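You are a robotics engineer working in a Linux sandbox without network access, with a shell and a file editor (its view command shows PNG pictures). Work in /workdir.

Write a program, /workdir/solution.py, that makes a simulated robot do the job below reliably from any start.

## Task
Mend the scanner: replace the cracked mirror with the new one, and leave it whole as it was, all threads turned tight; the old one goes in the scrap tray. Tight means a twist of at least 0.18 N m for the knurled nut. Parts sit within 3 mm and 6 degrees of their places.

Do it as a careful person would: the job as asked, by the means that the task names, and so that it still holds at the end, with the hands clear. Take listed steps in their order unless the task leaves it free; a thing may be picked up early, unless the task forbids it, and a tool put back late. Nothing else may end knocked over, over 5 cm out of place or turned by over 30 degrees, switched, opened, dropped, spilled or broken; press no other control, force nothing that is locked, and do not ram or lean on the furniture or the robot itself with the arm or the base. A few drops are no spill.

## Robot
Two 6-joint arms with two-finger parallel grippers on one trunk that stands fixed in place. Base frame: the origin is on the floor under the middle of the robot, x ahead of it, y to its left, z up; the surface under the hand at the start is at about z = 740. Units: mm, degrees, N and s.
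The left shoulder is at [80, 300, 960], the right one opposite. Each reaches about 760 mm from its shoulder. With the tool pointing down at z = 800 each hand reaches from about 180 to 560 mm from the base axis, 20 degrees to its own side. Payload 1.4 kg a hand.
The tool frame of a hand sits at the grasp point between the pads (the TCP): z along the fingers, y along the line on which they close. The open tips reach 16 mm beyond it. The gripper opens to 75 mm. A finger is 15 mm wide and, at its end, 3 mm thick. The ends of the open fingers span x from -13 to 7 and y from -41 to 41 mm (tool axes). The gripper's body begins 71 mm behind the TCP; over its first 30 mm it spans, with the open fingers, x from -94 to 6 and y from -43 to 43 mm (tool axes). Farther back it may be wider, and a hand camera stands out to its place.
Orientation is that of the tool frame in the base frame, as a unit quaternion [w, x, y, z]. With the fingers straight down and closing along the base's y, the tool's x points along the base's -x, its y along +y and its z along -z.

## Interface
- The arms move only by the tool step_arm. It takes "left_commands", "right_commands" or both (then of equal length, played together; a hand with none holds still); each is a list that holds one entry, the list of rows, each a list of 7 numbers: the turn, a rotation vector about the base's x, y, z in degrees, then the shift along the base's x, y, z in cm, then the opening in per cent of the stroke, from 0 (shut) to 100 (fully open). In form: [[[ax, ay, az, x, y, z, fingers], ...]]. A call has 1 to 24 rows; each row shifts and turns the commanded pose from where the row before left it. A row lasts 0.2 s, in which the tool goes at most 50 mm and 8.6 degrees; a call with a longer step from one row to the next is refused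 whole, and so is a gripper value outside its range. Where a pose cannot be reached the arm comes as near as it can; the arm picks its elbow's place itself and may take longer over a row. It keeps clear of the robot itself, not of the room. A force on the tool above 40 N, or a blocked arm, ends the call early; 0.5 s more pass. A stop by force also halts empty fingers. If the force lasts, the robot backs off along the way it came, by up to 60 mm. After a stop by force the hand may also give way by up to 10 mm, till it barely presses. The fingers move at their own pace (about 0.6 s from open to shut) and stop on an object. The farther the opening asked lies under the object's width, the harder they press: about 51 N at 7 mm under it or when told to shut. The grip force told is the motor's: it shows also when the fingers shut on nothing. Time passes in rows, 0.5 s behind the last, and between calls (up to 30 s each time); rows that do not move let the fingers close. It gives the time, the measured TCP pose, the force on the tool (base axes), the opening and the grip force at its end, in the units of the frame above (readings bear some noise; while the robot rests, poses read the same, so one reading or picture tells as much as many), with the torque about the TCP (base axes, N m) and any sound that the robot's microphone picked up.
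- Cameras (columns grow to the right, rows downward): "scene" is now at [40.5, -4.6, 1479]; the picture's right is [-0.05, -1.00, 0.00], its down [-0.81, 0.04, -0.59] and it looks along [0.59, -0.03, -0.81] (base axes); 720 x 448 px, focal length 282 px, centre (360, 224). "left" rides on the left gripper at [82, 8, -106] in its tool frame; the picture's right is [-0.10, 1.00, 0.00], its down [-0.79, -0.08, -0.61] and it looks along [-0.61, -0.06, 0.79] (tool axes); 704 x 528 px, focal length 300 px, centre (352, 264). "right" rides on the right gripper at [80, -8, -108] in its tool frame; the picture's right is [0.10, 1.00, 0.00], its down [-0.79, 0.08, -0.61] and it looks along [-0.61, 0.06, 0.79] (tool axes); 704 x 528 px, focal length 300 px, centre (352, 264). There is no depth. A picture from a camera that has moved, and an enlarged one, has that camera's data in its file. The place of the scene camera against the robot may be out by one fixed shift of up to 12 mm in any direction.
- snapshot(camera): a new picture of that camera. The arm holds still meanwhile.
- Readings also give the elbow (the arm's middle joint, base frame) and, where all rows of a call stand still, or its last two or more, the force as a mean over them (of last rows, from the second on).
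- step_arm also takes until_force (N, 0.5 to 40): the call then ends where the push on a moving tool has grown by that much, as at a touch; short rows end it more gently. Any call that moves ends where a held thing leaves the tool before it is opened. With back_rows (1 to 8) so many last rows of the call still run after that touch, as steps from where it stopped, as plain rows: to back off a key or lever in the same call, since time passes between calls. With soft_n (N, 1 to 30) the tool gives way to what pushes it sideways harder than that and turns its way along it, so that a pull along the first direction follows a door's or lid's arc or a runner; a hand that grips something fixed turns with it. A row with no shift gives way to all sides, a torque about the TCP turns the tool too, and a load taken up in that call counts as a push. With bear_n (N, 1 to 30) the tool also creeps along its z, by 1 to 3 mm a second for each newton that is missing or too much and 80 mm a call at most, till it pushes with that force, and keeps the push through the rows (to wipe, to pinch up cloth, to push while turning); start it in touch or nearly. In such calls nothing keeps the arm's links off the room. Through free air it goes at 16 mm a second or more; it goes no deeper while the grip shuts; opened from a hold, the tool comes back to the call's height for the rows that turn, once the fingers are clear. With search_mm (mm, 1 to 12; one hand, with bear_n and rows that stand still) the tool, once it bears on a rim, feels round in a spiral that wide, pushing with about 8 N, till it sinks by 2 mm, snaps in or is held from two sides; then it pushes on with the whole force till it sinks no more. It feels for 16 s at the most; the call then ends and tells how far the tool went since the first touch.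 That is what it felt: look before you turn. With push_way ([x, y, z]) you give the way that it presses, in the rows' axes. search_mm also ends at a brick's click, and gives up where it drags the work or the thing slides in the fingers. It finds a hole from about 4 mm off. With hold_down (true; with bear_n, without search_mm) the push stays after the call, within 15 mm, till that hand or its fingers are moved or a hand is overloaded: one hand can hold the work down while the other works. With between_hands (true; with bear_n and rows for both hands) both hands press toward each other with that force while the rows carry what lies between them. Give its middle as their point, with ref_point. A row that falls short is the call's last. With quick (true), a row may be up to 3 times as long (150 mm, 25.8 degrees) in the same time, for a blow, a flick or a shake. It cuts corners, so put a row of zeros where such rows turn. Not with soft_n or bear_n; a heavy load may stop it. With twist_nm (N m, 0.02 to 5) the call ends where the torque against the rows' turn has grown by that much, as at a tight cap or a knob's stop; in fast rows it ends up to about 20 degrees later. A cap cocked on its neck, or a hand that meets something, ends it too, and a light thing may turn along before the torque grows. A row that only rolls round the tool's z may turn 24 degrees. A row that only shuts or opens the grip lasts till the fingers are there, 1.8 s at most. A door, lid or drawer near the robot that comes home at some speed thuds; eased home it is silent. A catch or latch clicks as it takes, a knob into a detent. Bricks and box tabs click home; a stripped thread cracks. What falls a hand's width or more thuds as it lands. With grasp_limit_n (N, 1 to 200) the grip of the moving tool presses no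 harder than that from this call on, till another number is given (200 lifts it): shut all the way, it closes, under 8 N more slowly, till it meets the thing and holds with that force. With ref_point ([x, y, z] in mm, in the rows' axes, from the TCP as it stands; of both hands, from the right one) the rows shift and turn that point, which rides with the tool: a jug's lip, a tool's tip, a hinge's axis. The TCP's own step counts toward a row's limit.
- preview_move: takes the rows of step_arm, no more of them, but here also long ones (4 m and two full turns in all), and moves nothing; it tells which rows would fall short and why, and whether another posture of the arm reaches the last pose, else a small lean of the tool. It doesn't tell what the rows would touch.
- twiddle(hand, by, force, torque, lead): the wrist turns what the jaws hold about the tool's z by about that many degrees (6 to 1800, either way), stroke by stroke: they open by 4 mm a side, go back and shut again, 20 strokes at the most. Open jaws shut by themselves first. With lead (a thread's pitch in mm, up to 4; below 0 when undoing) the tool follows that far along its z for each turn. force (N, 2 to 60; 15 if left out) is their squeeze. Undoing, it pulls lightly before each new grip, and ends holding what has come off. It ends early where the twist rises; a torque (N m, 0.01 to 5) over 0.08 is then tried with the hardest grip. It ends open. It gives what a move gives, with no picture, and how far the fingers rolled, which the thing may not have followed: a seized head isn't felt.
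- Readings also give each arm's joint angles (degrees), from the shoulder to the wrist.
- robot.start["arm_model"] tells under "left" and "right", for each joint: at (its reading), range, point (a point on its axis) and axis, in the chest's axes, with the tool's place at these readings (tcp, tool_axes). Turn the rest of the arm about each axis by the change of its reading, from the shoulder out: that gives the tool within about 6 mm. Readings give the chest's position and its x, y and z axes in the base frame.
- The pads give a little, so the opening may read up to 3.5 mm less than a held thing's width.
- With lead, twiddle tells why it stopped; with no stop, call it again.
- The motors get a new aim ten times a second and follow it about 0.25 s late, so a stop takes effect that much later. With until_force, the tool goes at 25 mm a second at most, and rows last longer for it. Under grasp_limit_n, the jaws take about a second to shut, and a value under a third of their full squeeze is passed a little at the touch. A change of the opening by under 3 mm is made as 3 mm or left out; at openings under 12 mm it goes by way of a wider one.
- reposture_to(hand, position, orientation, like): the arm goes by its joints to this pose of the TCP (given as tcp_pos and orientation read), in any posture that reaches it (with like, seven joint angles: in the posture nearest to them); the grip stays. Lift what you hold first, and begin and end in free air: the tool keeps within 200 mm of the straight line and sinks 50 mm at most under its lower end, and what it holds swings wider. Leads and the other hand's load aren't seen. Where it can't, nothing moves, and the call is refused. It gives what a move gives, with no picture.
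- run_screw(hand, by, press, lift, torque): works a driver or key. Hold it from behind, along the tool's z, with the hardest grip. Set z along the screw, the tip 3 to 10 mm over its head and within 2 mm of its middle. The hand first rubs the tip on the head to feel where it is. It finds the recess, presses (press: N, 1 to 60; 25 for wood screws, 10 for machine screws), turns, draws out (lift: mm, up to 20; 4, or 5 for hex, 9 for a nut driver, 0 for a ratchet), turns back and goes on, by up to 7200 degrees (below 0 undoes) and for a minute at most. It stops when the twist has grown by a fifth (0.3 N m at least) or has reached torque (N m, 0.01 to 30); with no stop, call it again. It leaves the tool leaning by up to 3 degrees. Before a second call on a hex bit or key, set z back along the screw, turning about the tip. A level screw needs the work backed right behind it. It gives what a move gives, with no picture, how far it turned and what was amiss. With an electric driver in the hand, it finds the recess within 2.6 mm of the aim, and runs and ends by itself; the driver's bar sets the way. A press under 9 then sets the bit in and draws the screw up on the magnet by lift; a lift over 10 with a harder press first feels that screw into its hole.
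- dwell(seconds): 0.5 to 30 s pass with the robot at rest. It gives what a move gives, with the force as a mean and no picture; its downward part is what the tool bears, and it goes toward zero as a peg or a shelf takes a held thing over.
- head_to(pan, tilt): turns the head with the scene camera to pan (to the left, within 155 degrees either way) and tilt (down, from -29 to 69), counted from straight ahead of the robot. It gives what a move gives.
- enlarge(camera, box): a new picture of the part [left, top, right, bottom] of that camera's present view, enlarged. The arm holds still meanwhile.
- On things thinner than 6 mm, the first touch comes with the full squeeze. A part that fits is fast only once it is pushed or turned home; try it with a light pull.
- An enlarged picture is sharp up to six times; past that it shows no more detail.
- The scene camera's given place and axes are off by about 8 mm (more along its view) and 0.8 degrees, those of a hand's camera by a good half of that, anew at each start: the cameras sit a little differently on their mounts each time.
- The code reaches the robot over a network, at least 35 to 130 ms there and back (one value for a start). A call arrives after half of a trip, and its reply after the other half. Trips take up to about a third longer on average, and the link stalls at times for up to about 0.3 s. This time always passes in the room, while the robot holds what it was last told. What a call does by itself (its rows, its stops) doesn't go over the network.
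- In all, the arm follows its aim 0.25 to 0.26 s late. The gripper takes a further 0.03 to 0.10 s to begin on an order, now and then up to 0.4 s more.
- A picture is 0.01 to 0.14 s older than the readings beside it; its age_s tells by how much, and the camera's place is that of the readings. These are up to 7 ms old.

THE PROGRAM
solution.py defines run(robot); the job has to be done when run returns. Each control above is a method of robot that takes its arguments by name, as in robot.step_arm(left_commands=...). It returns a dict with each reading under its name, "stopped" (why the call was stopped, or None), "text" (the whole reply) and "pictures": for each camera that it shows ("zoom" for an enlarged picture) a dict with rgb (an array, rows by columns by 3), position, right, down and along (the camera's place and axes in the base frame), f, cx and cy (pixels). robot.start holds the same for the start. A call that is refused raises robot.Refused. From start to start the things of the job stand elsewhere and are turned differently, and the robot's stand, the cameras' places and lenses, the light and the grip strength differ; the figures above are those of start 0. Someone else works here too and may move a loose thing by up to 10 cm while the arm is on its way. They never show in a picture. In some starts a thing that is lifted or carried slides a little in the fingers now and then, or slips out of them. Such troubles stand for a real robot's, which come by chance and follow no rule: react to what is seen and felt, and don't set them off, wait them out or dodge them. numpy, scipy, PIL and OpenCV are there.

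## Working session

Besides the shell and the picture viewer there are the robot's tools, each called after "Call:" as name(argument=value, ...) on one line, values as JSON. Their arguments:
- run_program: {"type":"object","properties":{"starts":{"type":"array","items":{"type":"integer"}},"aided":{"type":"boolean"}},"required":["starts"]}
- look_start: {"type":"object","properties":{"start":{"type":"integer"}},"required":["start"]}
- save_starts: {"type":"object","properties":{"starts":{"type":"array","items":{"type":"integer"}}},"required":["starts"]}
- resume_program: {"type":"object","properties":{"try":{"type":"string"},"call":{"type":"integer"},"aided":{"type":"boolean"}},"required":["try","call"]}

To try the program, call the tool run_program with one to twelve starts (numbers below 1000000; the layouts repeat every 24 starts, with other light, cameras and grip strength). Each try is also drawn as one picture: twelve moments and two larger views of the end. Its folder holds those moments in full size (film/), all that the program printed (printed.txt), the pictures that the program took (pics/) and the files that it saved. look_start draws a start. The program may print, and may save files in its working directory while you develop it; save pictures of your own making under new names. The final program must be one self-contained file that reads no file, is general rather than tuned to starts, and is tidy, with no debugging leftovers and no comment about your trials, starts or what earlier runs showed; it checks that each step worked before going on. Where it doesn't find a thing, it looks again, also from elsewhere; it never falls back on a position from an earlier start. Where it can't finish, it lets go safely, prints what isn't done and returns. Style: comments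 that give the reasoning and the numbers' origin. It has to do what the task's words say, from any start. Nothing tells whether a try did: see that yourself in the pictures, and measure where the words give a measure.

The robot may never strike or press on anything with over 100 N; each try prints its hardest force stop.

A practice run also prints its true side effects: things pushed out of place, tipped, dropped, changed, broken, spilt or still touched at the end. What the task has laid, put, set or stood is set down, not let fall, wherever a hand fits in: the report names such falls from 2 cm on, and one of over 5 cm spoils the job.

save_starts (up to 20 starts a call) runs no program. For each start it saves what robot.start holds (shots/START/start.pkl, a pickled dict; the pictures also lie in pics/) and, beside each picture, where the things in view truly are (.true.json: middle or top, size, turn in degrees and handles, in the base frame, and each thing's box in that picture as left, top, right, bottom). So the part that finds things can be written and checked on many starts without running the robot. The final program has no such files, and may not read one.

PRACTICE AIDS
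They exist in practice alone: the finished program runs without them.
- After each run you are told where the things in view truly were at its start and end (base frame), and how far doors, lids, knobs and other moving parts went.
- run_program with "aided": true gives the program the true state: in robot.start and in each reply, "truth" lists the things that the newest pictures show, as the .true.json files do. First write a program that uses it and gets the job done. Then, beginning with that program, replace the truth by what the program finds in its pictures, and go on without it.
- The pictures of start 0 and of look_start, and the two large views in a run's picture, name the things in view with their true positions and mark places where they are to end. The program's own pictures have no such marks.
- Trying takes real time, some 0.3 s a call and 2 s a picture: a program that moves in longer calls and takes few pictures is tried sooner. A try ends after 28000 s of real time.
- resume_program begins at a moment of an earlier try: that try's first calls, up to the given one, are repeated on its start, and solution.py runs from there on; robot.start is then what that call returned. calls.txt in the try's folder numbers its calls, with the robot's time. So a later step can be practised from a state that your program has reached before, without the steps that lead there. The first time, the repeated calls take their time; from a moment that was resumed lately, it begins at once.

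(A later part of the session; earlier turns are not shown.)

```bash
cd /workdir && cat src/60_bench.py src/90_run.py
```

```text
# ---------------------------------------------------------------- the things, and keeping track of them

class Part:
    """A loose thing. T is its pose in the frame of what it is on: "table" (the world), "scanner"
    or an arm. It is held 'pinch' above its foot, where it is 'width' across; on its way into its
    seat it meets the first guide 'guide' above it. 'turns' are the yaws at which it looks alike.
    'rests' are the other ways in which it can lie (tilt, spin); it is then held 'waist' up its axis."""

    def __init__(self, name, model, blocks, turns=YAWS, width=0, pinch=0, seat=(0, 0, 0), guide=0, rests=(), waist=0):
        self.name, self.seat, self.guide, self.rests, self.waist = name, pose(seat), guide, [(0, 0), *rests], waist
        self.on, self.T = "scanner", self.seat
        self.astray = False   # it has fallen, or wasn't found where it belongs
        self.standing = model, blocks, turns, width, pinch
        self.lay(0, 0)

    def lay(self, tilt, spin):
        """A part that has fallen over is dealt with as an upright thing of another shape: spun about
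        its axis and tipped about y, with the place where it is held over the origin."""
        self.model, self.blocks, self.turns, self.width, self.pinch = self.standing
        self.points, self.lie, self.tipped = np.vstack([solid.points for solid in self.model]), np.eye(4), tilt > 0
        if self.tipped:
            # On its back, the laser head offers only the rim of its plate.
            waist, self.width = (4, 59.4) if self.model is HEAD and tilt == 180 else (self.waist, self.width)
            lie = pose(R=rot([0, tilt, 0]) @ rot([0, 0, spin])) @ pose((0, 0, -waist))
            self.pinch = -apply(lie, self.points)[:, 2].min()
            self.lie, self.turns = raised(lie, self.pinch), self.turns if tilt == 180 else (0,)
            self.model = [Solid(apply(self.lie, solid.points), solid.colour, solid.traced) for solid in self.model]
            self.points = apply(self.lie, self.points)
        self.height, self.radius = self.points[:, 2].max(), norm(self.points[:, :2], axis=1).max()
        if self.tipped:
            self.blocks = [block(self.height, self.radius)]

    def lay_at(self, T):
        """Take it as lying on the table with its standing shape at T."""
        tilt, yaw, spin = tilt_of(T), *np.degrees(np.arctan2([T[1, 2], T[2, 1]], [T[0, 2], -T[2, 0]]))
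        if not 7 < tilt < 160:
            tilt, yaw, spin = 180 * (tilt > 90), yaw_of(T), 0
        self.lay(tilt, spin)
        self.on, self.T = "table", upright(*(T @ inv(self.lie))[:3, 3], yaw)

    def surroundings(self, rim):
        r = self.radius + rim
        return box((-r, r), (-r, r), (-3, self.height + 3))

    def yaws_to_search(self):
        """Yaws that turn its outline by a few millimetres each, up to where it looks alike again."""
        return range(0, 360 // len(self.turns), 20 if self.radius < 30 else 10)

    def grip(self, T, yaw, lean):
        """The tool pose that holds it at T, with the fingertips 2 mm above its foot at least."""
        G = pinching(apply(T, (0, 0, self.pinch)), yaw_of(T) + yaw, lean)
        return raised(G, max(0, T[2, 3] + 2 - apply(G, FINGER)[:, 2].min()))

    def clear_of(self, G, share=1.0):
        """A grip drawn back clear of it: straight up, or along the fingers, which a tipped part may overhang."""
        return G @ pose((0, 0, -60 * share)) if self.tipped else raised(G, (self.height - self.pinch + 22) * share)


BODY_BLOCKS = ([block(0, hx=67.5, hy=42.5), block(4.7, 32.6), block(18, 4)]
               + [block(top, r, x) for top, r in ((52, 5), (74, 3)) for x in (-POST, POST)])
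FOUND = 0.62   # share of an outline that a picture must bear out; true fits have over 0.7, false ones under 0.5


class Bench:
    """What is known of the table, and the ways of looking at it."""

    def __init__(self, robot):
        self.robot, self.survey = robot, Survey()
        self.arms = [Arm(robot, side, self.survey) for side in ("right", "left")]
        self.busy = self.arms[0]   # the arm that is over the table; the other waits aside
        # The rests follow from the shapes. Window and shield are alike at both ends.
        self.nuts = [Part("nut", NUT, [block(15, 13.4)], YAWS, 26.6, 12, (x, 0, 60), 14,
                          [(180, 0), (90, 0), (36, 0)], 9.8) for x in (POST, -POST)]
        plate = [block(8, 29.7), block(8, 21, hx=26), block(8, 11.7, hx=POST)]
        self.head = Part("laser head", HEAD, plate + [block(32, 16)], (0, 180), 32, 20, (0, 0, 52), 22,
                         [(180, 0), (122, 80), (122, 100)], 25)
        self.window = Part("window", WINDOW, [block(52, 28)], YAWS, 56, 36, (0, 0, 0), 18, [(90, 0)], 26)
        self.shield = Part("light shield", SHIELD, [block(18, 23.5)], YAWS, 47, 16, (0, 0, 0), 48, [(90, 0)], 9)
        self.old, self.new = (Part(name, MIRROR, [block(3, 19.5), block(48, 15)], (0,), 30, 16, (0, 0, 0), 18,
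                                   [(138, 90)] + [(98, spin) for spin in range(0, 360, 45)], 19)
                              for name in ("cracked mirror", "new mirror"))
        walls = [block(30, 1.5, x, hy=54) for x in (-64, 64)] + [block(30, 1.5, y=y, hx=64) for y in (-54, 54)]
        self.tray = Part("scrap tray", TRAY, walls, (0, 180))
        self.parts = []    # those that have been found
        self.strangers, self.map = np.zeros((0, 7)), None

    def place(self, part):
        if part.on == "table":
            return part.T
        return (self.survey.body() if part.on == "scanner" else part.on.tool) @ part.T

    def load(self, arm):
        return next((part for part in self.parts if part.on is arm), None)

    def holds(self, arm, part):
        """The pads give, so the opening reads a millimetre or two under the width of what they hold."""
        return abs(arm.width - part.width + 1) < 3

    def besides(self, part):
        """The other parts, as far as it is known where they are."""
        return [other for other in self.parts if other is not part and not other.astray]

    def blocks(self, without=None, floor=TABLE):
        standing = [part for part in self.besides(without) if part.on not in self.arms]
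        return np.vstack([block(floor, 5000), self.strangers, blocks_at(BODY_BLOCKS, self.survey.body())]
                         + [blocks_at(part.blocks, self.place(part)) for part in standing])

    def scenery(self, arm, parts, body=True):
        """The solids that may hide a thing from that arm's camera, with their poses in its frame."""
        things = [(TRAY_WALLS if part is self.tray else part.model, self.place(part)) for part in parts]
        things += [(hand_solids(arm.width, 1.5), arm.tool)] + [(BODY, self.survey.body())] * body
        to_camera = inv(arm.camera)
        return [(solid, to_camera @ T) for model, T in things for solid in model]

    # ---- moving about

    def hang(self, arm):
        """How far the fingers or their load reach below the tool. A tipped load is turned on the
        way, and a part that is astray may lie on top of the scanner."""
        part = self.load(arm)
        if part is None:
            return 18.0 + 15 * any(other.astray for other in self.parts)
        points = apply(self.place(part), part.points) - arm.tool[:3, 3]
        return max(18.0, norm(points, axis=1).max() if part.tipped else -points[:, 2].min())

    def go(self, arm, *poses, **options):
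        if not arm.move(*poses, **options):
            raise Trouble(f"the {arm.side} hand was stopped: {arm.reply['stopped'] or 'out of reach'}")

    def travel(self, arm, goal):
        """Straight up, and across to over 'goal'."""
        poses = route(arm, goal, self.blocks(), self.hang(arm))
        if poses is None:
            raise Trouble(f"the {arm.side} hand finds no free way")
        if poses[0][2, 3] - arm.tool[2, 3] > 5:
            self.go(arm, poses[0], mm=20)
        self.go(arm, *poses[1:], over(goal, self.hang(arm)), mm=35, degrees=8)

    def stand_aside(self, arm):
        """Beside the trunk, where the arm hides nothing from the head and meets no other arm."""
        way = 65 * arm.sign
        self.travel(arm, tool_pose([*apply(upright(*arm.base, way), (260, 0, 0))[:2], 990], way, 0))

    def viewpoints(self, arm, p, turns=(0, 45, -45, 85, -85)):
        """Travel to poses that point the fingers at p from different sides, yielding at each."""
        blocks = self.blocks()
        for turn in turns:
            for back, lean in product(range(130, 340, 30), (15, 25, 35, 45)):
                T = tool_pose(p, bearing(arm, p) + turn, lean) @ pose((0, 0, -back))
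                if T[2, 3] > SAFE + self.hang(arm) and arm_room(arm, T) > 1 and hand_room(T, 75, blocks) > 3:
                    self.travel(arm, T)
                    yield
                    break

    def employ(self, arm):
        """Hand the table over to that arm. On its first turn it finds its camera's mount and then
        the errors of its joints, by looking at the scanner from three sides."""
        if self.busy is not arm:
            self.stand_aside(self.busy)
        self.busy = arm
        if arm.views < 3:
            arm.opening = 75
            for _ in self.viewpoints(arm, apply(self.survey.body(), (0, 0, 14)), (0, 45, 85, 20, -45, -85, -20)):
                if (arm.calibrated or arm.calibrate()) and self.sight_body(arm, arm.views == 0):
                    arm.views += 1
        if arm.views < 3:
            raise Trouble(f"the {arm.side} hand doesn't see the scanner")

    # ---- looking

    def overview(self):
        """Find the scanner, the tray and the new mirror by their colours in the head's picture."""
        for arm in self.arms:
            self.stand_aside(arm)
        self.parts = self.nuts + [self.head, self.window, self.shield, self.old]
        for pan in (-10, -35, 15):
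            self.robot.head_to(pan=pan, tilt=53)
            told = Picture(self.robot.snapshot(camera="scene")["pictures"]["scene"]).told
            picture = enlarged(self.robot, "scene", apply(inv(told), box((250, 760), (-680, 420), (TABLE,))))
            seen = self.spot_body(TableMap(picture, told), told)
            if seen is not None:
                break
        else:
            raise Trouble("the scanner is nowhere to be seen")
        self.survey.x[:3] = [*seen[:2, 3], yaw_of(seen)]
        self.chart(TableMap(picture, told), [(self.stack(), seen)])
        self.employ(max(self.arms, key=self.fitness))
        # The hand has now measured the scanner too, which puts the head's picture right.
        self.map = TableMap(picture, self.survey.body() @ inv(seen) @ told)
        self.chart(self.map, [(self.stack(), self.survey.body())])
        for part, hue, height in ((self.tray, "red", 10), (self.new, "blue", 15)):
            self.discover(part, hue, height)

    def stack(self):
        """Points of the whole scanner, in its own frame."""
        return np.vstack([solid.points for solid in BODY] + [apply(part.seat, part.points) for part in self.nuts + [self.head]])

    def chart(self, table, things):
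        known = [table.shadow(apply(T, points), 15) for points, T in things]
        for hue, part, height in (("red", self.tray, 10), ("blue", self.new, 15)):
            known += [table.shadow(part.surroundings(0) + [*xy, TABLE], 15) for xy in table.patches(hue, height)[:1]]
        self.strangers = table.strangers(np.any(known, 0))

    def spot_body(self, table, told):
        for xy in table.patches("yellow", 45):
            guess = inv(told) @ upright(*xy, DECK)
            picture = enlarged(self.robot, "scene", apply(guess, box((-100, 100), (-100, 100), (-50, 90))))
            found = search(picture, self.body_outline(picture, []), guess, [10] * 3 + [1, 1, 10], 49,
                           range(0, 180, 10), (-15, 0, 15))
            if found.share > 0.5:
                return levelled(told @ found.T)
        return None

    def discover(self, part, hue, height):
        """Go and see the patches of a part's hue: those in the head's picture, then any that the
        hand's camera shows from round the scanner."""
        def confirmed(table):
            for xy in table.patches(hue, height):
                part.on, part.T = "table", upright(*xy, TABLE)
                if self.find(self.busy, part, True):
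                    self.parts.append(part)
                    return True
            return False

        if confirmed(self.map):
            return
        for offset in ((120, 0), (60, -180), (60, 200), (-80, 0)):
            for _ in self.viewpoints(self.busy, self.survey.body()[:3, 3] + [*offset, 0], (60, -60)):
                if confirmed(TableMap(self.busy.picture(), self.busy.camera)):
                    return
        raise Trouble(f"the {part.name} is nowhere to be seen")

    def fitness(self, arm):
        """The shorter of the strokes with which that arm can turn the two nuts."""
        return min(high - low for _, low, high in (self.sweep(arm, nut) for nut in self.nuts))

    def sweep(self, arm, nut):
        p = apply(self.survey.body() @ nut.seat, (0, 0, nut.pinch))
        return widest_sweep(arm, p, nut.width + PLAY, self.blocks(nut))

    def body_outline(self, picture, others):
        """From over the far nut the body is nearly out of view. The laser head then stands in for it,
        though it has a millimetre of play on the studs."""
        def edges_at(T):
            def seated(but=None):
                return [(solid, T @ part.T) for part in self.besides(but) if part.on == "scanner"
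                        for solid in part.model]

            edges = body_edges(picture, BODY, T, others + seated())
            if len(edges[0]) < 60 and self.head.on == "scanner":
                more = visible_edges(picture, HEAD, T @ self.head.T, others + seated(self.head) + [(s, T) for s in BODY])
                edges = [np.vstack(pair) for pair in zip(edges, more)]
            return edges

        return edges_at

    def fit_body(self, arm, lost=False):
        """The scanner's Fit in that arm's camera, or None. If it isn't where it was, search the whole view."""
        def attempt(T, zoom, *ranges):
            picture = arm.picture(apply(arm.mount @ T, box((-77, 77), (-52, 52), (-46, 20))) if zoom else None)
            others = self.scenery(arm, [part for part in self.parts if part.on is arm], False)
            return search(picture, self.body_outline(picture, others), T, *ranges)

        arm.rest()
        expected, near = inv(arm.camera) @ self.survey.body(), ([5] * 3 + [2] * 3, 8)
        found = Fit(expected) if lost else attempt(expected, True, *near)
        if found.share < FOUND + 0.08 or found.count < 35:
            rough = attempt(expected, False, [20] * 3 + [5] * 3, 110, range(-40, 41, 10), (-15, 0, 15))
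            found = attempt(rough.T, True, *near)
            # One corner, a screw's spacing off, can bear out 0.8 of 50 points. It takes more to move the scanner.
            if min(rough.merit, found.merit) < 0.72:
                return None
        return found

    def sight_body(self, arm, lost=False):
        """Measure the scanner, and with it the arm, from where the hand is."""
        found = self.fit_body(arm, lost)
        if found is not None:
            self.survey.update(arm, arm.reading, found)
        return found is not None

    def view(self, arm, part, T, rim):
        """A picture of the surroundings of a part at T, and a function for its outline in it.
        A nut is enlarged less, or its knurl would break up that outline."""
        picture = arm.picture(apply(inv(arm.tool) @ T, part.surroundings(rim)), 200 if part in self.nuts else 130)
        others = self.scenery(arm, [], False) if part.on is arm else self.scenery(arm, self.besides(part))
        return picture, lambda T: visible_edges(picture, part.model, T, others)

    def vacant(self, part, camera):
        """A test of poses in a camera's frame: not where a part stands that might be taken for this
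        one, and not in the side of the scanner or the tray, whose lettering might be."""
        taken = [self.place(other)[:3, 3] for other in self.besides(part)
                 if other.name == part.name or other.on == "table" and self.tray not in (part, other)]
        walls = np.vstack([blocks_at(BODY_BLOCKS[:1], self.survey.body())]
                          + [blocks_at(other.blocks, other.T) for other in self.besides(part) if other is self.tray])

        def test(T):
            p = (camera @ T)[None, :3, 3]
            inside = (distances(p, walls)[0] < 0.4 * part.width) & (walls[:, 2] > p[0, 2] + 15)
            return not inside.any() and all(norm(p - q) > 22 for q in taken)

        return test

    def sight(self, arm, part, lost=False):
        """Measure a part that stands on the table, from where the hand is. Whoever moves it, moves
        it by 100 mm at most."""
        def attempt(reach, turns):
            tilt = 0.3 if not part.tipped and part.T[2, 3] < TABLE + 15 else 3
            found = search(*self.view(arm, part, part.T, reach), inv(arm.camera) @ part.T, [4, 4, 2, tilt, tilt, 10],
                           reach, turns, allowed=self.vacant(part, arm.camera))
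            if found.share < FOUND - 0.1 * part.tipped or found.count < 25:
                return False
            part.T = levelled(arm.camera @ found.T)
            return True

        if not lost and attempt(10, (0,)):
            return True
        return attempt(120, part.yaws_to_search()) and attempt(10, part.yaws_to_search())

    def examine(self, part, p, reach, lifts=(0,)):
        """Look round p from three sides for a part, however it lies. The best fit of each rest in each
        view is put to all views. Gives, the best first: a score of the points for and against, the
        share of the outline that two views bear out, and the pose of the part's standing shape."""
        part.lay(0, 0)
        views = [(*self.view(self.busy, part, pose(p), reach + 10), self.busy.camera)
                 for _ in islice(self.viewpoints(self.busy, p), 3)]
        guesses = []
        for rest, (picture, edges_at, camera) in product(part.rests, views * (len(views) > 1)):
            part.lay(*rest)
            found = search(picture, edges_at, inv(camera) @ pose(p), [4, 4, 3, 4, 4, 10], reach,
                           part.yaws_to_search(), lifts, allowed=self.vacant(part, camera))
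            fits = [fit(*view[:2], inv(view[2]) @ camera @ found.T, [2] * 6, (4, 3, 3)) for view in views]
            score = sum(one.count * (2 - 0.8 / one.share) for one in fits if one.count > 10)
            share = sorted(one.share * (one.count > 10) for one in fits)[-2]
            guesses.append((score, share, camera @ found.T @ part.lie))
        return sorted(guesses, key=lambda guess: -guess[0])

    def uncover(self, part, p, reach, lifts):
        """From afar a small part shows where it is but not how it lies, so each likely place gets a
        close look. There true guesses score over 90, false ones under 20."""
        visited = []
        for _, share, T in self.examine(part, p, reach, lifts):
            part.lay_at(T)
            if share > 0.35 and len(visited) < 2 and all(norm(part.T[:3, 3] - q) > 20 for q in visited):
                visited.append(part.T[:3, 3])
                for score, share, T in self.examine(part, visited[-1], 15)[:1]:
                    if score > 50 and share > 0.5:
                        part.lay_at(T)
                        return True
        return False

    def hunt(self, part):
        """Search for a part that has fallen, outward from where it was last known: at all heights on
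        the scanner, and on the table in tiles that overlap."""
        last, part.astray = self.place(part)[:3, 3] * [1, 1, 0], True
        table = self.map.place(np.argwhere(self.map.room() > 20))
        areas = [(p, 120, (0,)) for p in last + grid((800, 200), (800, 200), (0, 1)) + [0, 0, TABLE]
                 if norm(table - p, axis=1).min() < 100]
        areas.append((self.survey.body()[:3, 3], 75, range(0, 85, 12)))
        for p, reach, lifts in sorted(areas, key=lambda area: norm((area[0] - last)[:2])):
            arm = min(self.arms, key=lambda arm: norm((p - arm.base)[:2]) - 200 * (arm is self.busy))
            if norm((p - arm.base)[:2]) < 750:
                self.employ(arm)
                if self.uncover(part, p, reach, lifts):
                    break
        else:
            part.T = pose(last)
            raise Lost(f"the {part.name} is nowhere to be seen")
        part.astray, T = False, inv(self.survey.body()) @ part.T
        if not part.tipped and norm((T - part.seat)[:2, 3]) < 4 and T[2, 3] > part.seat[2, 3] - 4:
            part.on, part.T = "scanner", upright(*part.seat[:2, 3], max(T[2, 3], part.seat[2, 3]), yaw_of(T))
        for other in self.besides(part):   # it may have pushed its neighbours
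            if other.on == part.on == "table" and norm((other.T - part.T)[:2, 3]) < other.radius + part.radius + 20:
                self.find(self.busy, other)

    def find(self, arm, part, lost=False):
        """Look at a part on the table, or at the scanner for a part on it, from one side after another."""
        for _ in self.viewpoints(arm, apply(self.place(part), (0, 0, part.height / 2))):
            if self.sight(arm, part, lost) if part.on == "table" else self.sight_body(arm):
                return True
        return False

    def sight_seated(self, arm, part, spread, turns=(0,), lifts=(0,)):
        """The pose of a part on the scanner in the scanner's frame, or None. To be called right
        after sight_body, so that the errors of the arm cancel."""
        found = search(*self.view(arm, part, self.place(part), 8), inv(arm.camera) @ self.place(part),
                       spread, 0, turns, lifts)
        return inv(self.survey.body()) @ arm.camera @ found.T if found.share > FOUND and found.count > 20 else None

    def sight_held(self, arm, part):
        """Measure how a part sits between the pads. It can slide along them and tip about the line
        on which they close, but hardly otherwise."""
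        if not self.holds(arm, part):
            raise Trouble(f"the {part.name} isn't in the fingers")
        up = part.T[:3, 2] * [1, 0, 1] / norm(part.T[:3, 2] * [1, 0, 1])
        pads = pose(PINCH, np.c_[np.cross([0, 1, 0], up), [0, 1, 0], up])
        inner = inv(pads) @ part.T
        picture, edges_at = self.view(arm, part, self.place(part), 10)

        def attempt(*ranges):
            return search(picture, lambda T: edges_at(T @ inner), inv(arm.mount) @ pads, [2, 0.7, 2, 0.7, 1.5, 3],
                          *ranges, axis=1)

        found, slid = attempt(2), attempt(12, range(-18, 19, 3))
        if slid.merit > found.merit + 0.05:
            found = slid
        if found.share < FOUND - 0.1:
            found = attempt(24, range(-60, 61, 4))
        if found.share < FOUND - 0.1:
            raise Trouble(f"the {part.name} isn't seen in the fingers")
        part.T = arm.mount @ found.T @ inner


def run(robot):
    """Every step starts from what is known of the parts, so one that has failed is simply begun again."""
    job = Job(robot)
    steps, mishaps = job.steps(), 0
    while steps and mishaps < 8:
        name, action, *arguments = steps[0]
        try:
            if mishaps:
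                job.recover()
            action(*arguments)
        except (Trouble, robot.Refused, ValueError) as trouble:   # ValueError: a picture that defies the arithmetic
            print(f"While trying to {name}: {trouble}.")
            mishaps += 4 if isinstance(trouble, Lost) else 1
        else:
            steps, mishaps = steps[1:], 0
    job.withdraw()
    print(f"Not done: {'; '.join(step[0] for step in steps)}." if steps else "The scanner is mended.")
```

```bash
cd /workdir && cat src/40_arm.py src/50_planning.py
```

```text
# ---------------------------------------------------------------- the arms

# Link sizes, from robot.start["arm_model"]: shoulder offset, upper arm, forearm, wrist link.
SHOULDER, UPPER, FORE, LINK = 20.0, 264.0, 252.2, 74.0
ELBOW_ZERO = 13.75                     # the elbow's reading when the arm is straight
WRIST = np.array([-44.0, 0.0, -166.3])  # where the last two axes meet, in the tool frame


def posture(base, T):
    """Joint angles (swing, shoulder, elbow, pitch, side, roll) for a tool pose, and the joints'
    points and axes. Beyond reach the elbow comes out straight."""
    wrist = apply(T, WRIST)
    swing = np.arctan2(wrist[1] - base[1], wrist[0] - base[0])
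    up, out = np.array([0, 0, 1.0]), np.array([np.cos(swing), np.sin(swing), 0])
    across, z = np.array([-out[1], out[0], 0]), T[:3, 2]

    def way(angle):
        return out * np.sin(angle) + up * np.cos(angle)

    pitch = np.arctan2(z @ out, z[2]) % (2 * np.pi)
    shoulder, knuckle = base + SHOULDER * out, wrist - LINK * way(pitch)
    span = knuckle - shoulder
    bend = np.arccos(np.clip((span @ span - UPPER ** 2 - FORE ** 2) / (2 * UPPER * FORE), -1, 1))
    rise = np.arctan2(span @ out, span[2]) - np.arctan2(FORE * np.sin(bend), UPPER + FORE * np.cos(bend))
    roll = np.arctan2(-way(pitch + np.pi / 2) @ T[:3, 1], way(pitch + np.pi / 2) @ T[:3, 0])
    angles = np.degrees([swing, rise, bend, pitch - rise - bend, np.arcsin(z @ across), roll])
    angles += [0, 0, ELBOW_ZERO, -ELBOW_ZERO, 0, 0]
    points = np.array([base, shoulder, shoulder + UPPER * way(rise), knuckle, wrist, wrist])
    return angles, points, np.array([up, across, across, across, way(pitch - np.pi / 2), z])


def joint_room(angles):
    """Degrees to the nearest joint limit (arm_model's ranges). The elbow stays 14 degrees short
    of straight, where the arm could no longer correct along its length."""
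    _, rise, elbow, pitch, side, roll = angles
    return min(118 - rise, 88 + rise, elbow - ELBOW_ZERO - 14, 165 - elbow, 88 - abs(pitch),
               80 - abs(side), 118 - abs(roll))


class Survey:
    """A Kalman filter for where the hands truly are. Its state is the scanner's x, y and yaw and,
    for each arm: six joint offsets, a shift of its base and of its tool, the sag of three joints
    with reach, and a slack (backlash) that fades as the hand travels."""
    ARM_SPREAD = np.r_[0.5, 1.0, 1.2, 3.5, 2.5, 1.5, [12.0] * 3, 0.5, 0.3, 1.0, 0.4, 0.4, 0.3]
    SLACK = np.r_[[0.6] * 3, [0.15] * 3]

    def __init__(self):
        spread = np.r_[self.ARM_SPREAD, self.SLACK]
        self.x = np.zeros(3 + 2 * len(spread))
        self.P = np.diag(np.r_[30, 30, 10, spread, spread] ** 2)
        self.block = {"left": np.arange(3, 24), "right": np.arange(24, 45)}
        self.seen_from = {}

    def body(self, x=None):
        x = self.x if x is None else x
        return upright(x[0], x[1], DECK, x[2])

    def loosen_body(self, mm, degrees):
        self.P[:3, :3] += np.diag([mm, mm, degrees]) ** 2

    def kept_slack(self, side, reading):
        step = gap(self.seen_from.get(side, reading), reading)
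        return np.exp(-norm(step[:3]) / 120 - norm(step[3:]) / 60)

    def true_pose(self, arm, reading, x=None):
        e = (self.x if x is None else x)[self.block[arm.side]]
        _, points, axes = posture(arm.base, reading)
        offsets = e[:6].copy()
        offsets[1:4] += e[12:15] * norm((points[4] - points[1:4])[:, :2], axis=1) / (400, 250, 70)
        turns = Rotation.from_rotvec(np.radians(axes * offsets[:, None])).as_matrix()
        T = pose(e[6:9])
        for point, R in zip(points, turns):
            T = T @ pose(point - R @ point, R)
        return moved(T @ reading @ pose(e[9:12]), e[15:] * self.kept_slack(arm.side, reading))

    def update(self, arm, reading, found):
        """Take in a fit of the body in that arm's camera."""
        slack, kept = self.block[arm.side][15:], self.kept_slack(arm.side, reading)
        self.x[slack] *= kept
        self.P[slack] *= kept
        self.P[:, slack] *= kept
        self.P[slack, slack] += self.SLACK ** 2 * max(1 - kept ** 2, 0.3)
        self.seen_from[arm.side] = reading

        def miss(x):
            seen = inv(self.true_pose(arm, reading, x) @ arm.mount) @ self.body(x)
            return gap(np.eye(4), inv(found.T) @ seen)

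        noise = np.linalg.inv(found.information + 1e-4 * np.eye(6)) * 2 + np.diag([0.1] * 3 + [0.08] * 3) ** 2
        x, H = self.x.copy(), np.zeros((6, len(self.x)))
        for _ in range(2):
            here = miss(x)
            for i in np.r_[0:3, self.block[arm.side]]:
                H[:, i] = (miss(x + 0.01 * np.eye(len(x))[i]) - here) / 0.01
            innovation = -here - H @ (self.x - x)
            S = H @ self.P @ H.T + noise
            # Far beyond chance: the scanner has been moved, or the joints' offsets were too sure.
            if innovation @ np.linalg.solve(S, innovation) > 25:
                self.loosen_body(norm(innovation[:3]) + 1, norm(innovation[3:]) + 0.5)
                joints = self.block[arm.side][:6]
                self.P[joints, joints] += (self.ARM_SPREAD[:6] / 5) ** 2
                S = H @ self.P @ H.T + noise
            gain = self.P @ H.T @ np.linalg.inv(S)
            x = self.x + gain @ innovation
        self.x, self.P = x, self.P - gain @ S @ gain.T


class Arm:
    """One arm, moved by true poses of its tool."""

    def __init__(self, robot, side, survey):
        self.robot, self.side, self.survey = robot, side, survey
        self.sign = 1 if side == "left" else -1
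        shoulder = robot.start["arm_model"][side]["point"]
        self.base = np.array(robot.start["chest position"]) + [shoulder[0][0], shoulder[0][1], shoulder[1][2]]
        # The camera's nominal place in the tool frame (task description) and its turn as first told.
        self.take(robot.start)
        told = Picture(robot.start["pictures"][side]).told
        self.nominal = pose((80, 8 * self.sign, -108), (inv(self.reading) @ told)[:3, :3])
        self.mount, self.calibrated, self.views = self.nominal, False, 0
        self.opening = self.width
        self.aim = self.reading   # the commanded pose, which the robot doesn't tell; None when lost track of
        self.margin = 0.0         # degrees of the joints' ranges that are given up after falling short
        self.at_rest = True

    def take(self, reply):
        w, x, y, z = reply[self.side + "_orientation"]
        self.reading = pose(reply[self.side + "_tcp_pos"], Rotation.from_quat([x, y, z, w]).as_matrix())
        self.width = reply[self.side + "_gripper_width"]
        self.force = np.array(reply.get(self.side + "_mean force", reply[self.side + "_wrist_force"]))
        self.torque = np.array(reply[self.side + "_ft_torque"])
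        self.reply = reply
        return reply

    @property
    def tool(self):
        return self.survey.true_pose(self, self.reading)

    def reading_for(self, T, rounds=3):
        reading = T
        for _ in range(rounds):
            reading = reading @ inv(self.survey.true_pose(self, reading)) @ T
        return reading

    def play(self, steps, openings=None, **options):
        """Send steps (shift, turn) of the commanded pose, 24 a call; stop with the first call that stops."""
        openings = [self.opening] * len(steps) if openings is None else openings
        rows = [[*map(float, step[3:]), *map(float, step[:3] / 10), float(np.clip(mm / 0.75, 0, 100))]
                for step, mm in zip(steps, openings)]
        self.opening, self.at_rest = openings[-1], False
        options = {name: value for name, value in options.items() if value is not None}
        for i in range(0, len(rows), 24):
            reply = self.take(self.robot.step_arm(**{self.side + "_commands": [rows[i:i + 24]]}, **options))
            stopped = reply["stopped"] or "out of reach" in reply["text"]
            if "out of reach" in reply["text"]:
                self.margin = min(self.margin + 2, 6)
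            lost = stopped or self.aim is None or "bear_n" in options
            self.aim = None if lost else reduce(moved, steps[i:i + 24], self.aim)
            if stopped:
                return False
        return True

    def lagging(self):
        """The pose from which to count the next steps. Counting from the reading makes up for what
        friction leaves; but only so far, lest the command runs away from a hand that is held up."""
        lead = np.zeros(6) if self.aim is None else gap(self.reading, self.aim)
        excess = [v * max(0, 1 - most / max(norm(v), 1e-9)) for v, most in ((lead[:3], 9), (lead[3:], 3))]
        return moved(self.reading, np.concatenate(excess))

    def steps_along(self, poses, mm=30, degrees=7):
        """Steps from the present reading through true poses, none longer than mm or degrees."""
        steps, here, last = [], self.tool, self.lagging()
        for goal in poses:
            way = gap(here, goal)
            n = int(np.ceil(max(norm(way[:3]) / mm, norm(way[3:]) / degrees, 1e-6)))
            for k in range(1, n + 1):
                reading = self.reading_for(moved(here, way * k / n))
                steps.append(gap(last, reading))
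                last = reading
            here = goal
        if len(steps) > 2:   # ease in and out, or the soft arm swings
            steps = [steps[0] / 3, steps[0] * 2 / 3, *steps[1:-1], steps[-1] * 2 / 3, steps[-1] / 3]
        return steps

    def move(self, *poses, mm=30, degrees=7, **options):
        done = self.play(self.steps_along(poses, mm, degrees), **options)
        if done and self.aim is None:   # in free air the tool rests within 3.5 mm of its command
            self.aim = self.reading
        return done

    def settle(self, T, within, tries=3):
        """Friction leaves the tool a millimetre or two off its command: correct that by the readings."""
        for _ in range(tries):
            miss = gap(self.tool, T)
            if norm(miss[:2]) < within and abs(miss[2]) < 1.5 * within and norm(miss[3:]) < within:
                return
            self.play([step * 0.4 for step in self.steps_along([T], 15, 5) for _ in range(2)] + [np.zeros(6)])
        if norm(gap(self.tool, T)[:3]) > 4:
            self.margin = min(self.margin + 2, 6)
            raise Trouble(f"the {self.side} hand falls short of its place")

    def rest(self):
        """A stretched arm swings on by some millimetres after a move, which its motors don't show."""
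        if not self.at_rest:
            self.take(self.robot.dwell(seconds=0.5))
        self.at_rest = True

    def grip(self, mm):
        self.play([np.zeros(6)] * 3, [mm] * 3)

    def sink(self, mm, push):
        """Go down by about this much, or a few millimetres more, but only till the load bears with
        that push. Free of it, the tool creeps 1.5 mm a call for each newton. Tells if it got that far."""
        floor = self.tool[2, 3] - mm
        while True:
            z = self.tool[2, 3]
            rows = int(np.clip((z - floor) / 2, 0, 7))
            self.play([np.r_[0, 0, -1.2, 0, 0, 0]] * rows + [np.zeros(6)] * 6, bear_n=push, push_way=[0, 0, -1])
            if z - self.tool[2, 3] < 0.6 * push + 1.2 * rows or self.tool[2, 3] < floor - 6:
                return self.tool[2, 3] < floor + 2

    def feel_in(self):
        """Feel round on a rim till the load drops into its hole."""
        self.play([np.zeros(6)] * 2, bear_n=6, push_way=[0, 0, -1], search_mm=3)

    @property
    def camera(self):
        return self.tool @ self.mount

    def picture(self, points=None, span=130):
        """A hand picture, enlarged round these points (tool frame) if given. Its camera's pose is
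        also the freshest and finest reading of the tool."""
        self.rest()
        if points is None:
            picture = Picture(self.robot.snapshot(camera=self.side)["pictures"][self.side])
        else:
            picture = enlarged(self.robot, self.side, apply(inv(self.mount), points), span)
        self.reading = picture.told @ inv(self.nominal)
        return picture

    def calibrate(self):
        """Find how the camera truly sits on its mount, from the outline of the open fingers."""
        picture = self.picture(box((8, -30), (-50, 50), (22, -30)))
        found = search(picture, lambda T: finger_edges(picture, T, self.width), inv(self.nominal),
                       [4] * 3 + [0.3] * 3, 12, lifts=range(-12, 13, 2))
        if found.share > 0.7:
            self.mount, self.calibrated = inv(found.T), True
        return self.calibrated


def enlarged(robot, camera, points, span=130, rim=12):
    """The part of a camera's view that holds these points (camera frame), at least 'span' mm wide."""
    lens = robot.start["pictures"][camera]
    size = np.array(lens["rgb"].shape[1::-1])
    pixels = lens["f"] * points[:, :2] / np.maximum(points[:, 2:], 20) + [lens["cx"], lens["cy"]]
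    low, high = np.clip(pixels.min(0) - rim, 0, size), np.clip(pixels.max(0) + rim, 0, size)
    least = lens["f"] * span / max(points[:, 2].mean(), 20) / size[0]
    half = size / 2 * np.clip(max(*(high - low) / size, least), 0.25, 1)
    middle = np.clip((low + high) / 2, half, size - half)
    corners = [int(round(v)) for v in np.r_[middle - half, middle + half]]
    return Picture(robot.enlarge(camera=camera, box=corners)["pictures"]["zoom"])



# ---------------------------------------------------------------- planning grips and paths

def block(top, r=0.0, x=0.0, y=0.0, hx=0.0, hy=0.0):
    """An obstacle seen from above: a rectangle of half sizes hx, hy, grown by r, that reaches up to
    'top'. The hand always comes from above, so what lies under an overhang doesn't matter."""
    return [x, y, top, 0.0, hx, hy, r]


def blocks_at(blocks, T):
    blocks = np.array(blocks, float)
    blocks[:, :3] = apply(upright(*T[:3, 3], yaw_of(T)), blocks[:, :3])
    blocks[:, 3] += np.radians(yaw_of(T))
    return blocks


def distances(points, blocks):
    """Level and upward distance of each point from each block."""
    x, y, top, yaw, hx, hy, r = blocks.T
    dx, dy, c, s = points[:, :1] - x, points[:, 1:2] - y, np.cos(yaw), np.sin(yaw)
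    level = np.hypot(np.maximum(abs(dx * c + dy * s) - hx, 0), np.maximum(abs(dy * c - dx * s) - hy, 0)) - r
    return np.maximum(level, 0), np.maximum(points[:, 2:] - top, 0)


def finger_points():
    """Points round a finger's cross-sections, closer together than a stud is thick."""
    points = []
    for z in np.r_[15.5:-48:-4, -52:-72:-9]:
        back = np.interp(-z, [-15.5, -7.1, 32.4, 71], [4, -11.6, -47, -84])
        thick = np.interp(-z, [-15.5, 12.7, 31, 71], [3, 7.6, 15, 26])
        xs, ys = np.linspace(back, 6, 2 + int((6 - back) / 5)), np.linspace(0, thick, 2 + int(thick / 5))
        points += [box(xs, (0, thick), (z,)), box((back, 6), ys, (z,))]
    return np.unique(np.vstack(points), axis=0)


FINGER_POINTS = finger_points()
# The gripper's body, the motor behind it, and the camera with its bracket.
HAND_POINTS = np.vstack([box(np.linspace(-94, 6, 9), np.linspace(-58, 58, 9), (-71,)),
                         box((-94, -44, 6), (-58, 0, 58), (-86, -101)),
                         turned([(40, z) for z in (-125, -150, -175, -200)], -44, n=10),
                         box((66, 86, 106), (-26, 0, 26), (-96, -120, -144)),
                         box((25, 45), (-14, 14), (-112, -140))])


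# The trunk, seen from above. The robot refuses to bring a hand within 130 mm of it.
TRUNK = np.array([block(920, hx=40, hy=360)])


def fingers(width):
    half = FINGER_POINTS + [0, width / 2, 0]
    return np.vstack([half, half * [1, -1, 1]])


def hand_room(T, width, blocks):
    """How freely the hand stands, where 1 is enough: 3 mm beside and 1.5 mm under the fingers, and
    10 mm round the rest of it, which a tilt of the hand moves farther."""
    level, up = distances(apply(T, fingers(width)), blocks)
    return min(np.hypot(level / 3, up / 1.5).min(), np.hypot(*distances(apply(T, HAND_POINTS), blocks)).min() / 10)


def bearing(arm, p):
    return np.degrees(np.arctan2(p[1] - arm.base[1], p[0] - arm.base[0]))


def arm_room(arm, T):
    """As hand_room, for the joints: 1 is 4 degrees from the nearest limit. A joint meets its hard
    stop by its true angle, so its offset counts too, with half as much again for its play."""
    angles = posture(arm.base, arm.reading_for(T, 1))[0]
    offsets = arm.survey.x[arm.survey.block[arm.side][:6]]
    trunk = np.hypot(*distances(apply(T, HAND_POINTS), TRUNK)).min()
    return (min(joint_room(angles), joint_room(angles + 1.5 * offsets), (trunk - 110) / 5) - arm.margin) / 4


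PINCH = np.array([-1.5, 0.0, 8.0])   # the middle of the pads' wedge-shaped ends, in the tool frame
LEANS = range(10, 46, 5)             # a leant hand reaches farther; past 45 its camera meets the table
YAWS = range(0, 360, 10)
PLAY = 12.0                          # how much wider than a part the fingers open to pass it
SAFE = 886.0                         # over the scanner's top (870), wherever it may have been moved to


def pinching(p, yaw, lean):
    """The tool pose that has the pads' ends at p."""
    return tool_pose(p, yaw, lean) @ pose(-PINCH)


def over(T, hang):
    """T raised till what hangs that far below it is at the safe height."""
    return raised(T, max(0, SAFE + hang - T[2, 3]))


def way_room(arm, part, G):
    """The joints' least room at a grip and on the ways to it, with and without the part."""
    return min(arm_room(arm, T) for T in (G, over(G, part.radius + 10), part.clear_of(G), over(part.clear_of(G), 33)))


def grip_merits(arms, part, T, blocks):
    """How well each arm holds a part at T, by lean and by the hand's yaw against the part's: over
    0 where there is room enough, and best with a slight lean and an unrolled wrist."""
    p = T[:3, 3]
    merits = np.full((len(arms), len(LEANS), len(YAWS)), -9.0)
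    for (i, arm), (j, lean), (k, yaw) in product(*map(enumerate, (arms, LEANS, YAWS))):
        roll = abs(wrap(yaw_of(T) + yaw - bearing(arm, p)))
        if roll < 115 and norm(p[:2] - arm.base[:2]) < 700:
            G = part.grip(T, yaw, lean)
            room = min(arm_room(arm, G), arm_room(arm, over(G, part.pinch + 8)))
            if room > 0:
                room = min(room, hand_room(G, part.width + PLAY, blocks), 1.6)
            merits[i, j, k] = room - 1 + (room >= 1) * (0.5 - abs(lean - 15) / 120 - roll / 600)
    return merits


def common_grip(here, there, turns):
    """The best grip that serves at both ends, for a goal that may be turned by any of 'turns'.
    The lean is the same at both, so the part stays upright. Gives merit, arm, lean, yaw, turn."""
    both = np.array([np.minimum(here, np.roll(there, -turn // 10, 2)) for turn in turns])
    n, i, j, k = np.unravel_index(both.argmax(), both.shape)
    return both.max(), i, LEANS[j], YAWS[k], turns[n]


def widest_sweep(arm, p, width, blocks):
    """The lean and the ends of the longest stroke with which a hand can turn a nut pinched at p."""
    best = (0, 0, 0, 0)
    for lean in LEANS:
        first = None
        for yaw in bearing(arm, p) + np.arange(-100, 101, 10):
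            G = pinching(p, yaw, lean)
            if min(arm_room(arm, G), arm_room(arm, over(G, 20))) < 1 or hand_room(G, width, blocks) < 1:
                first = None
                continue
            first = yaw if first is None else first
            best = max(best, ((yaw - first) * (1 - abs(lean - 15) / 100), lean, first, yaw))
    return best[1:]


def crossing(arm, start, goal, height, extra_lean):
    """Poses from over 'start' to over 'goal', swung round the arm's base no lower than 'height'.
    The hand's yaw is counted from the arm's bearing, so the wrist never rolls through its stop."""
    ends = []
    for T in (start, goal):
        turn = bearing(arm, T[:3, 3])
        ends.append([turn, norm(T[:2, 3] - arm.base[:2]), max(T[2, 3], height), wrap(yaw_of(T) - turn), lean_of(T)])
    first, last = np.array(ends)
    n = 1 + int(max(norm(goal[:2, 3] - start[:2, 3]) / 30, abs(last - first)[3:].max() / 7.5))
    poses = [raised(start, first[2] - start[2, 3])]
    for s in np.arange(1, n) / n:
        turn, reach, z, yaw, lean = first + (last - first) * s
        x, y = arm.base[:2] + reach * np.array([np.cos(np.radians(turn)), np.sin(np.radians(turn))])
        poses.append(tool_pose((x, y, z), turn + yaw, lean + extra_lean * np.sin(np.pi * s)))
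    return poses + [raised(goal, last[2] - goal[2, 3])]


def route(arm, goal, blocks, hang):
    """The lowest free crossing to over 'goal' that keeps the fingers or their load at a safe height.
    An arm that is already at a limit may stay as near to it on its way out."""
    least = min(0, arm_room(arm, arm.tool) - 0.2)
    for height, extra_lean in product(np.arange(SAFE + hang, 1030, 15), (0, 12, 24)):
        poses = crossing(arm, arm.tool, goal, height, extra_lean)
        if all(arm_room(arm, T) > least and hand_room(T, arm.opening, blocks) > 1 for T in poses[1:-1]):
            return poses
    return None
```

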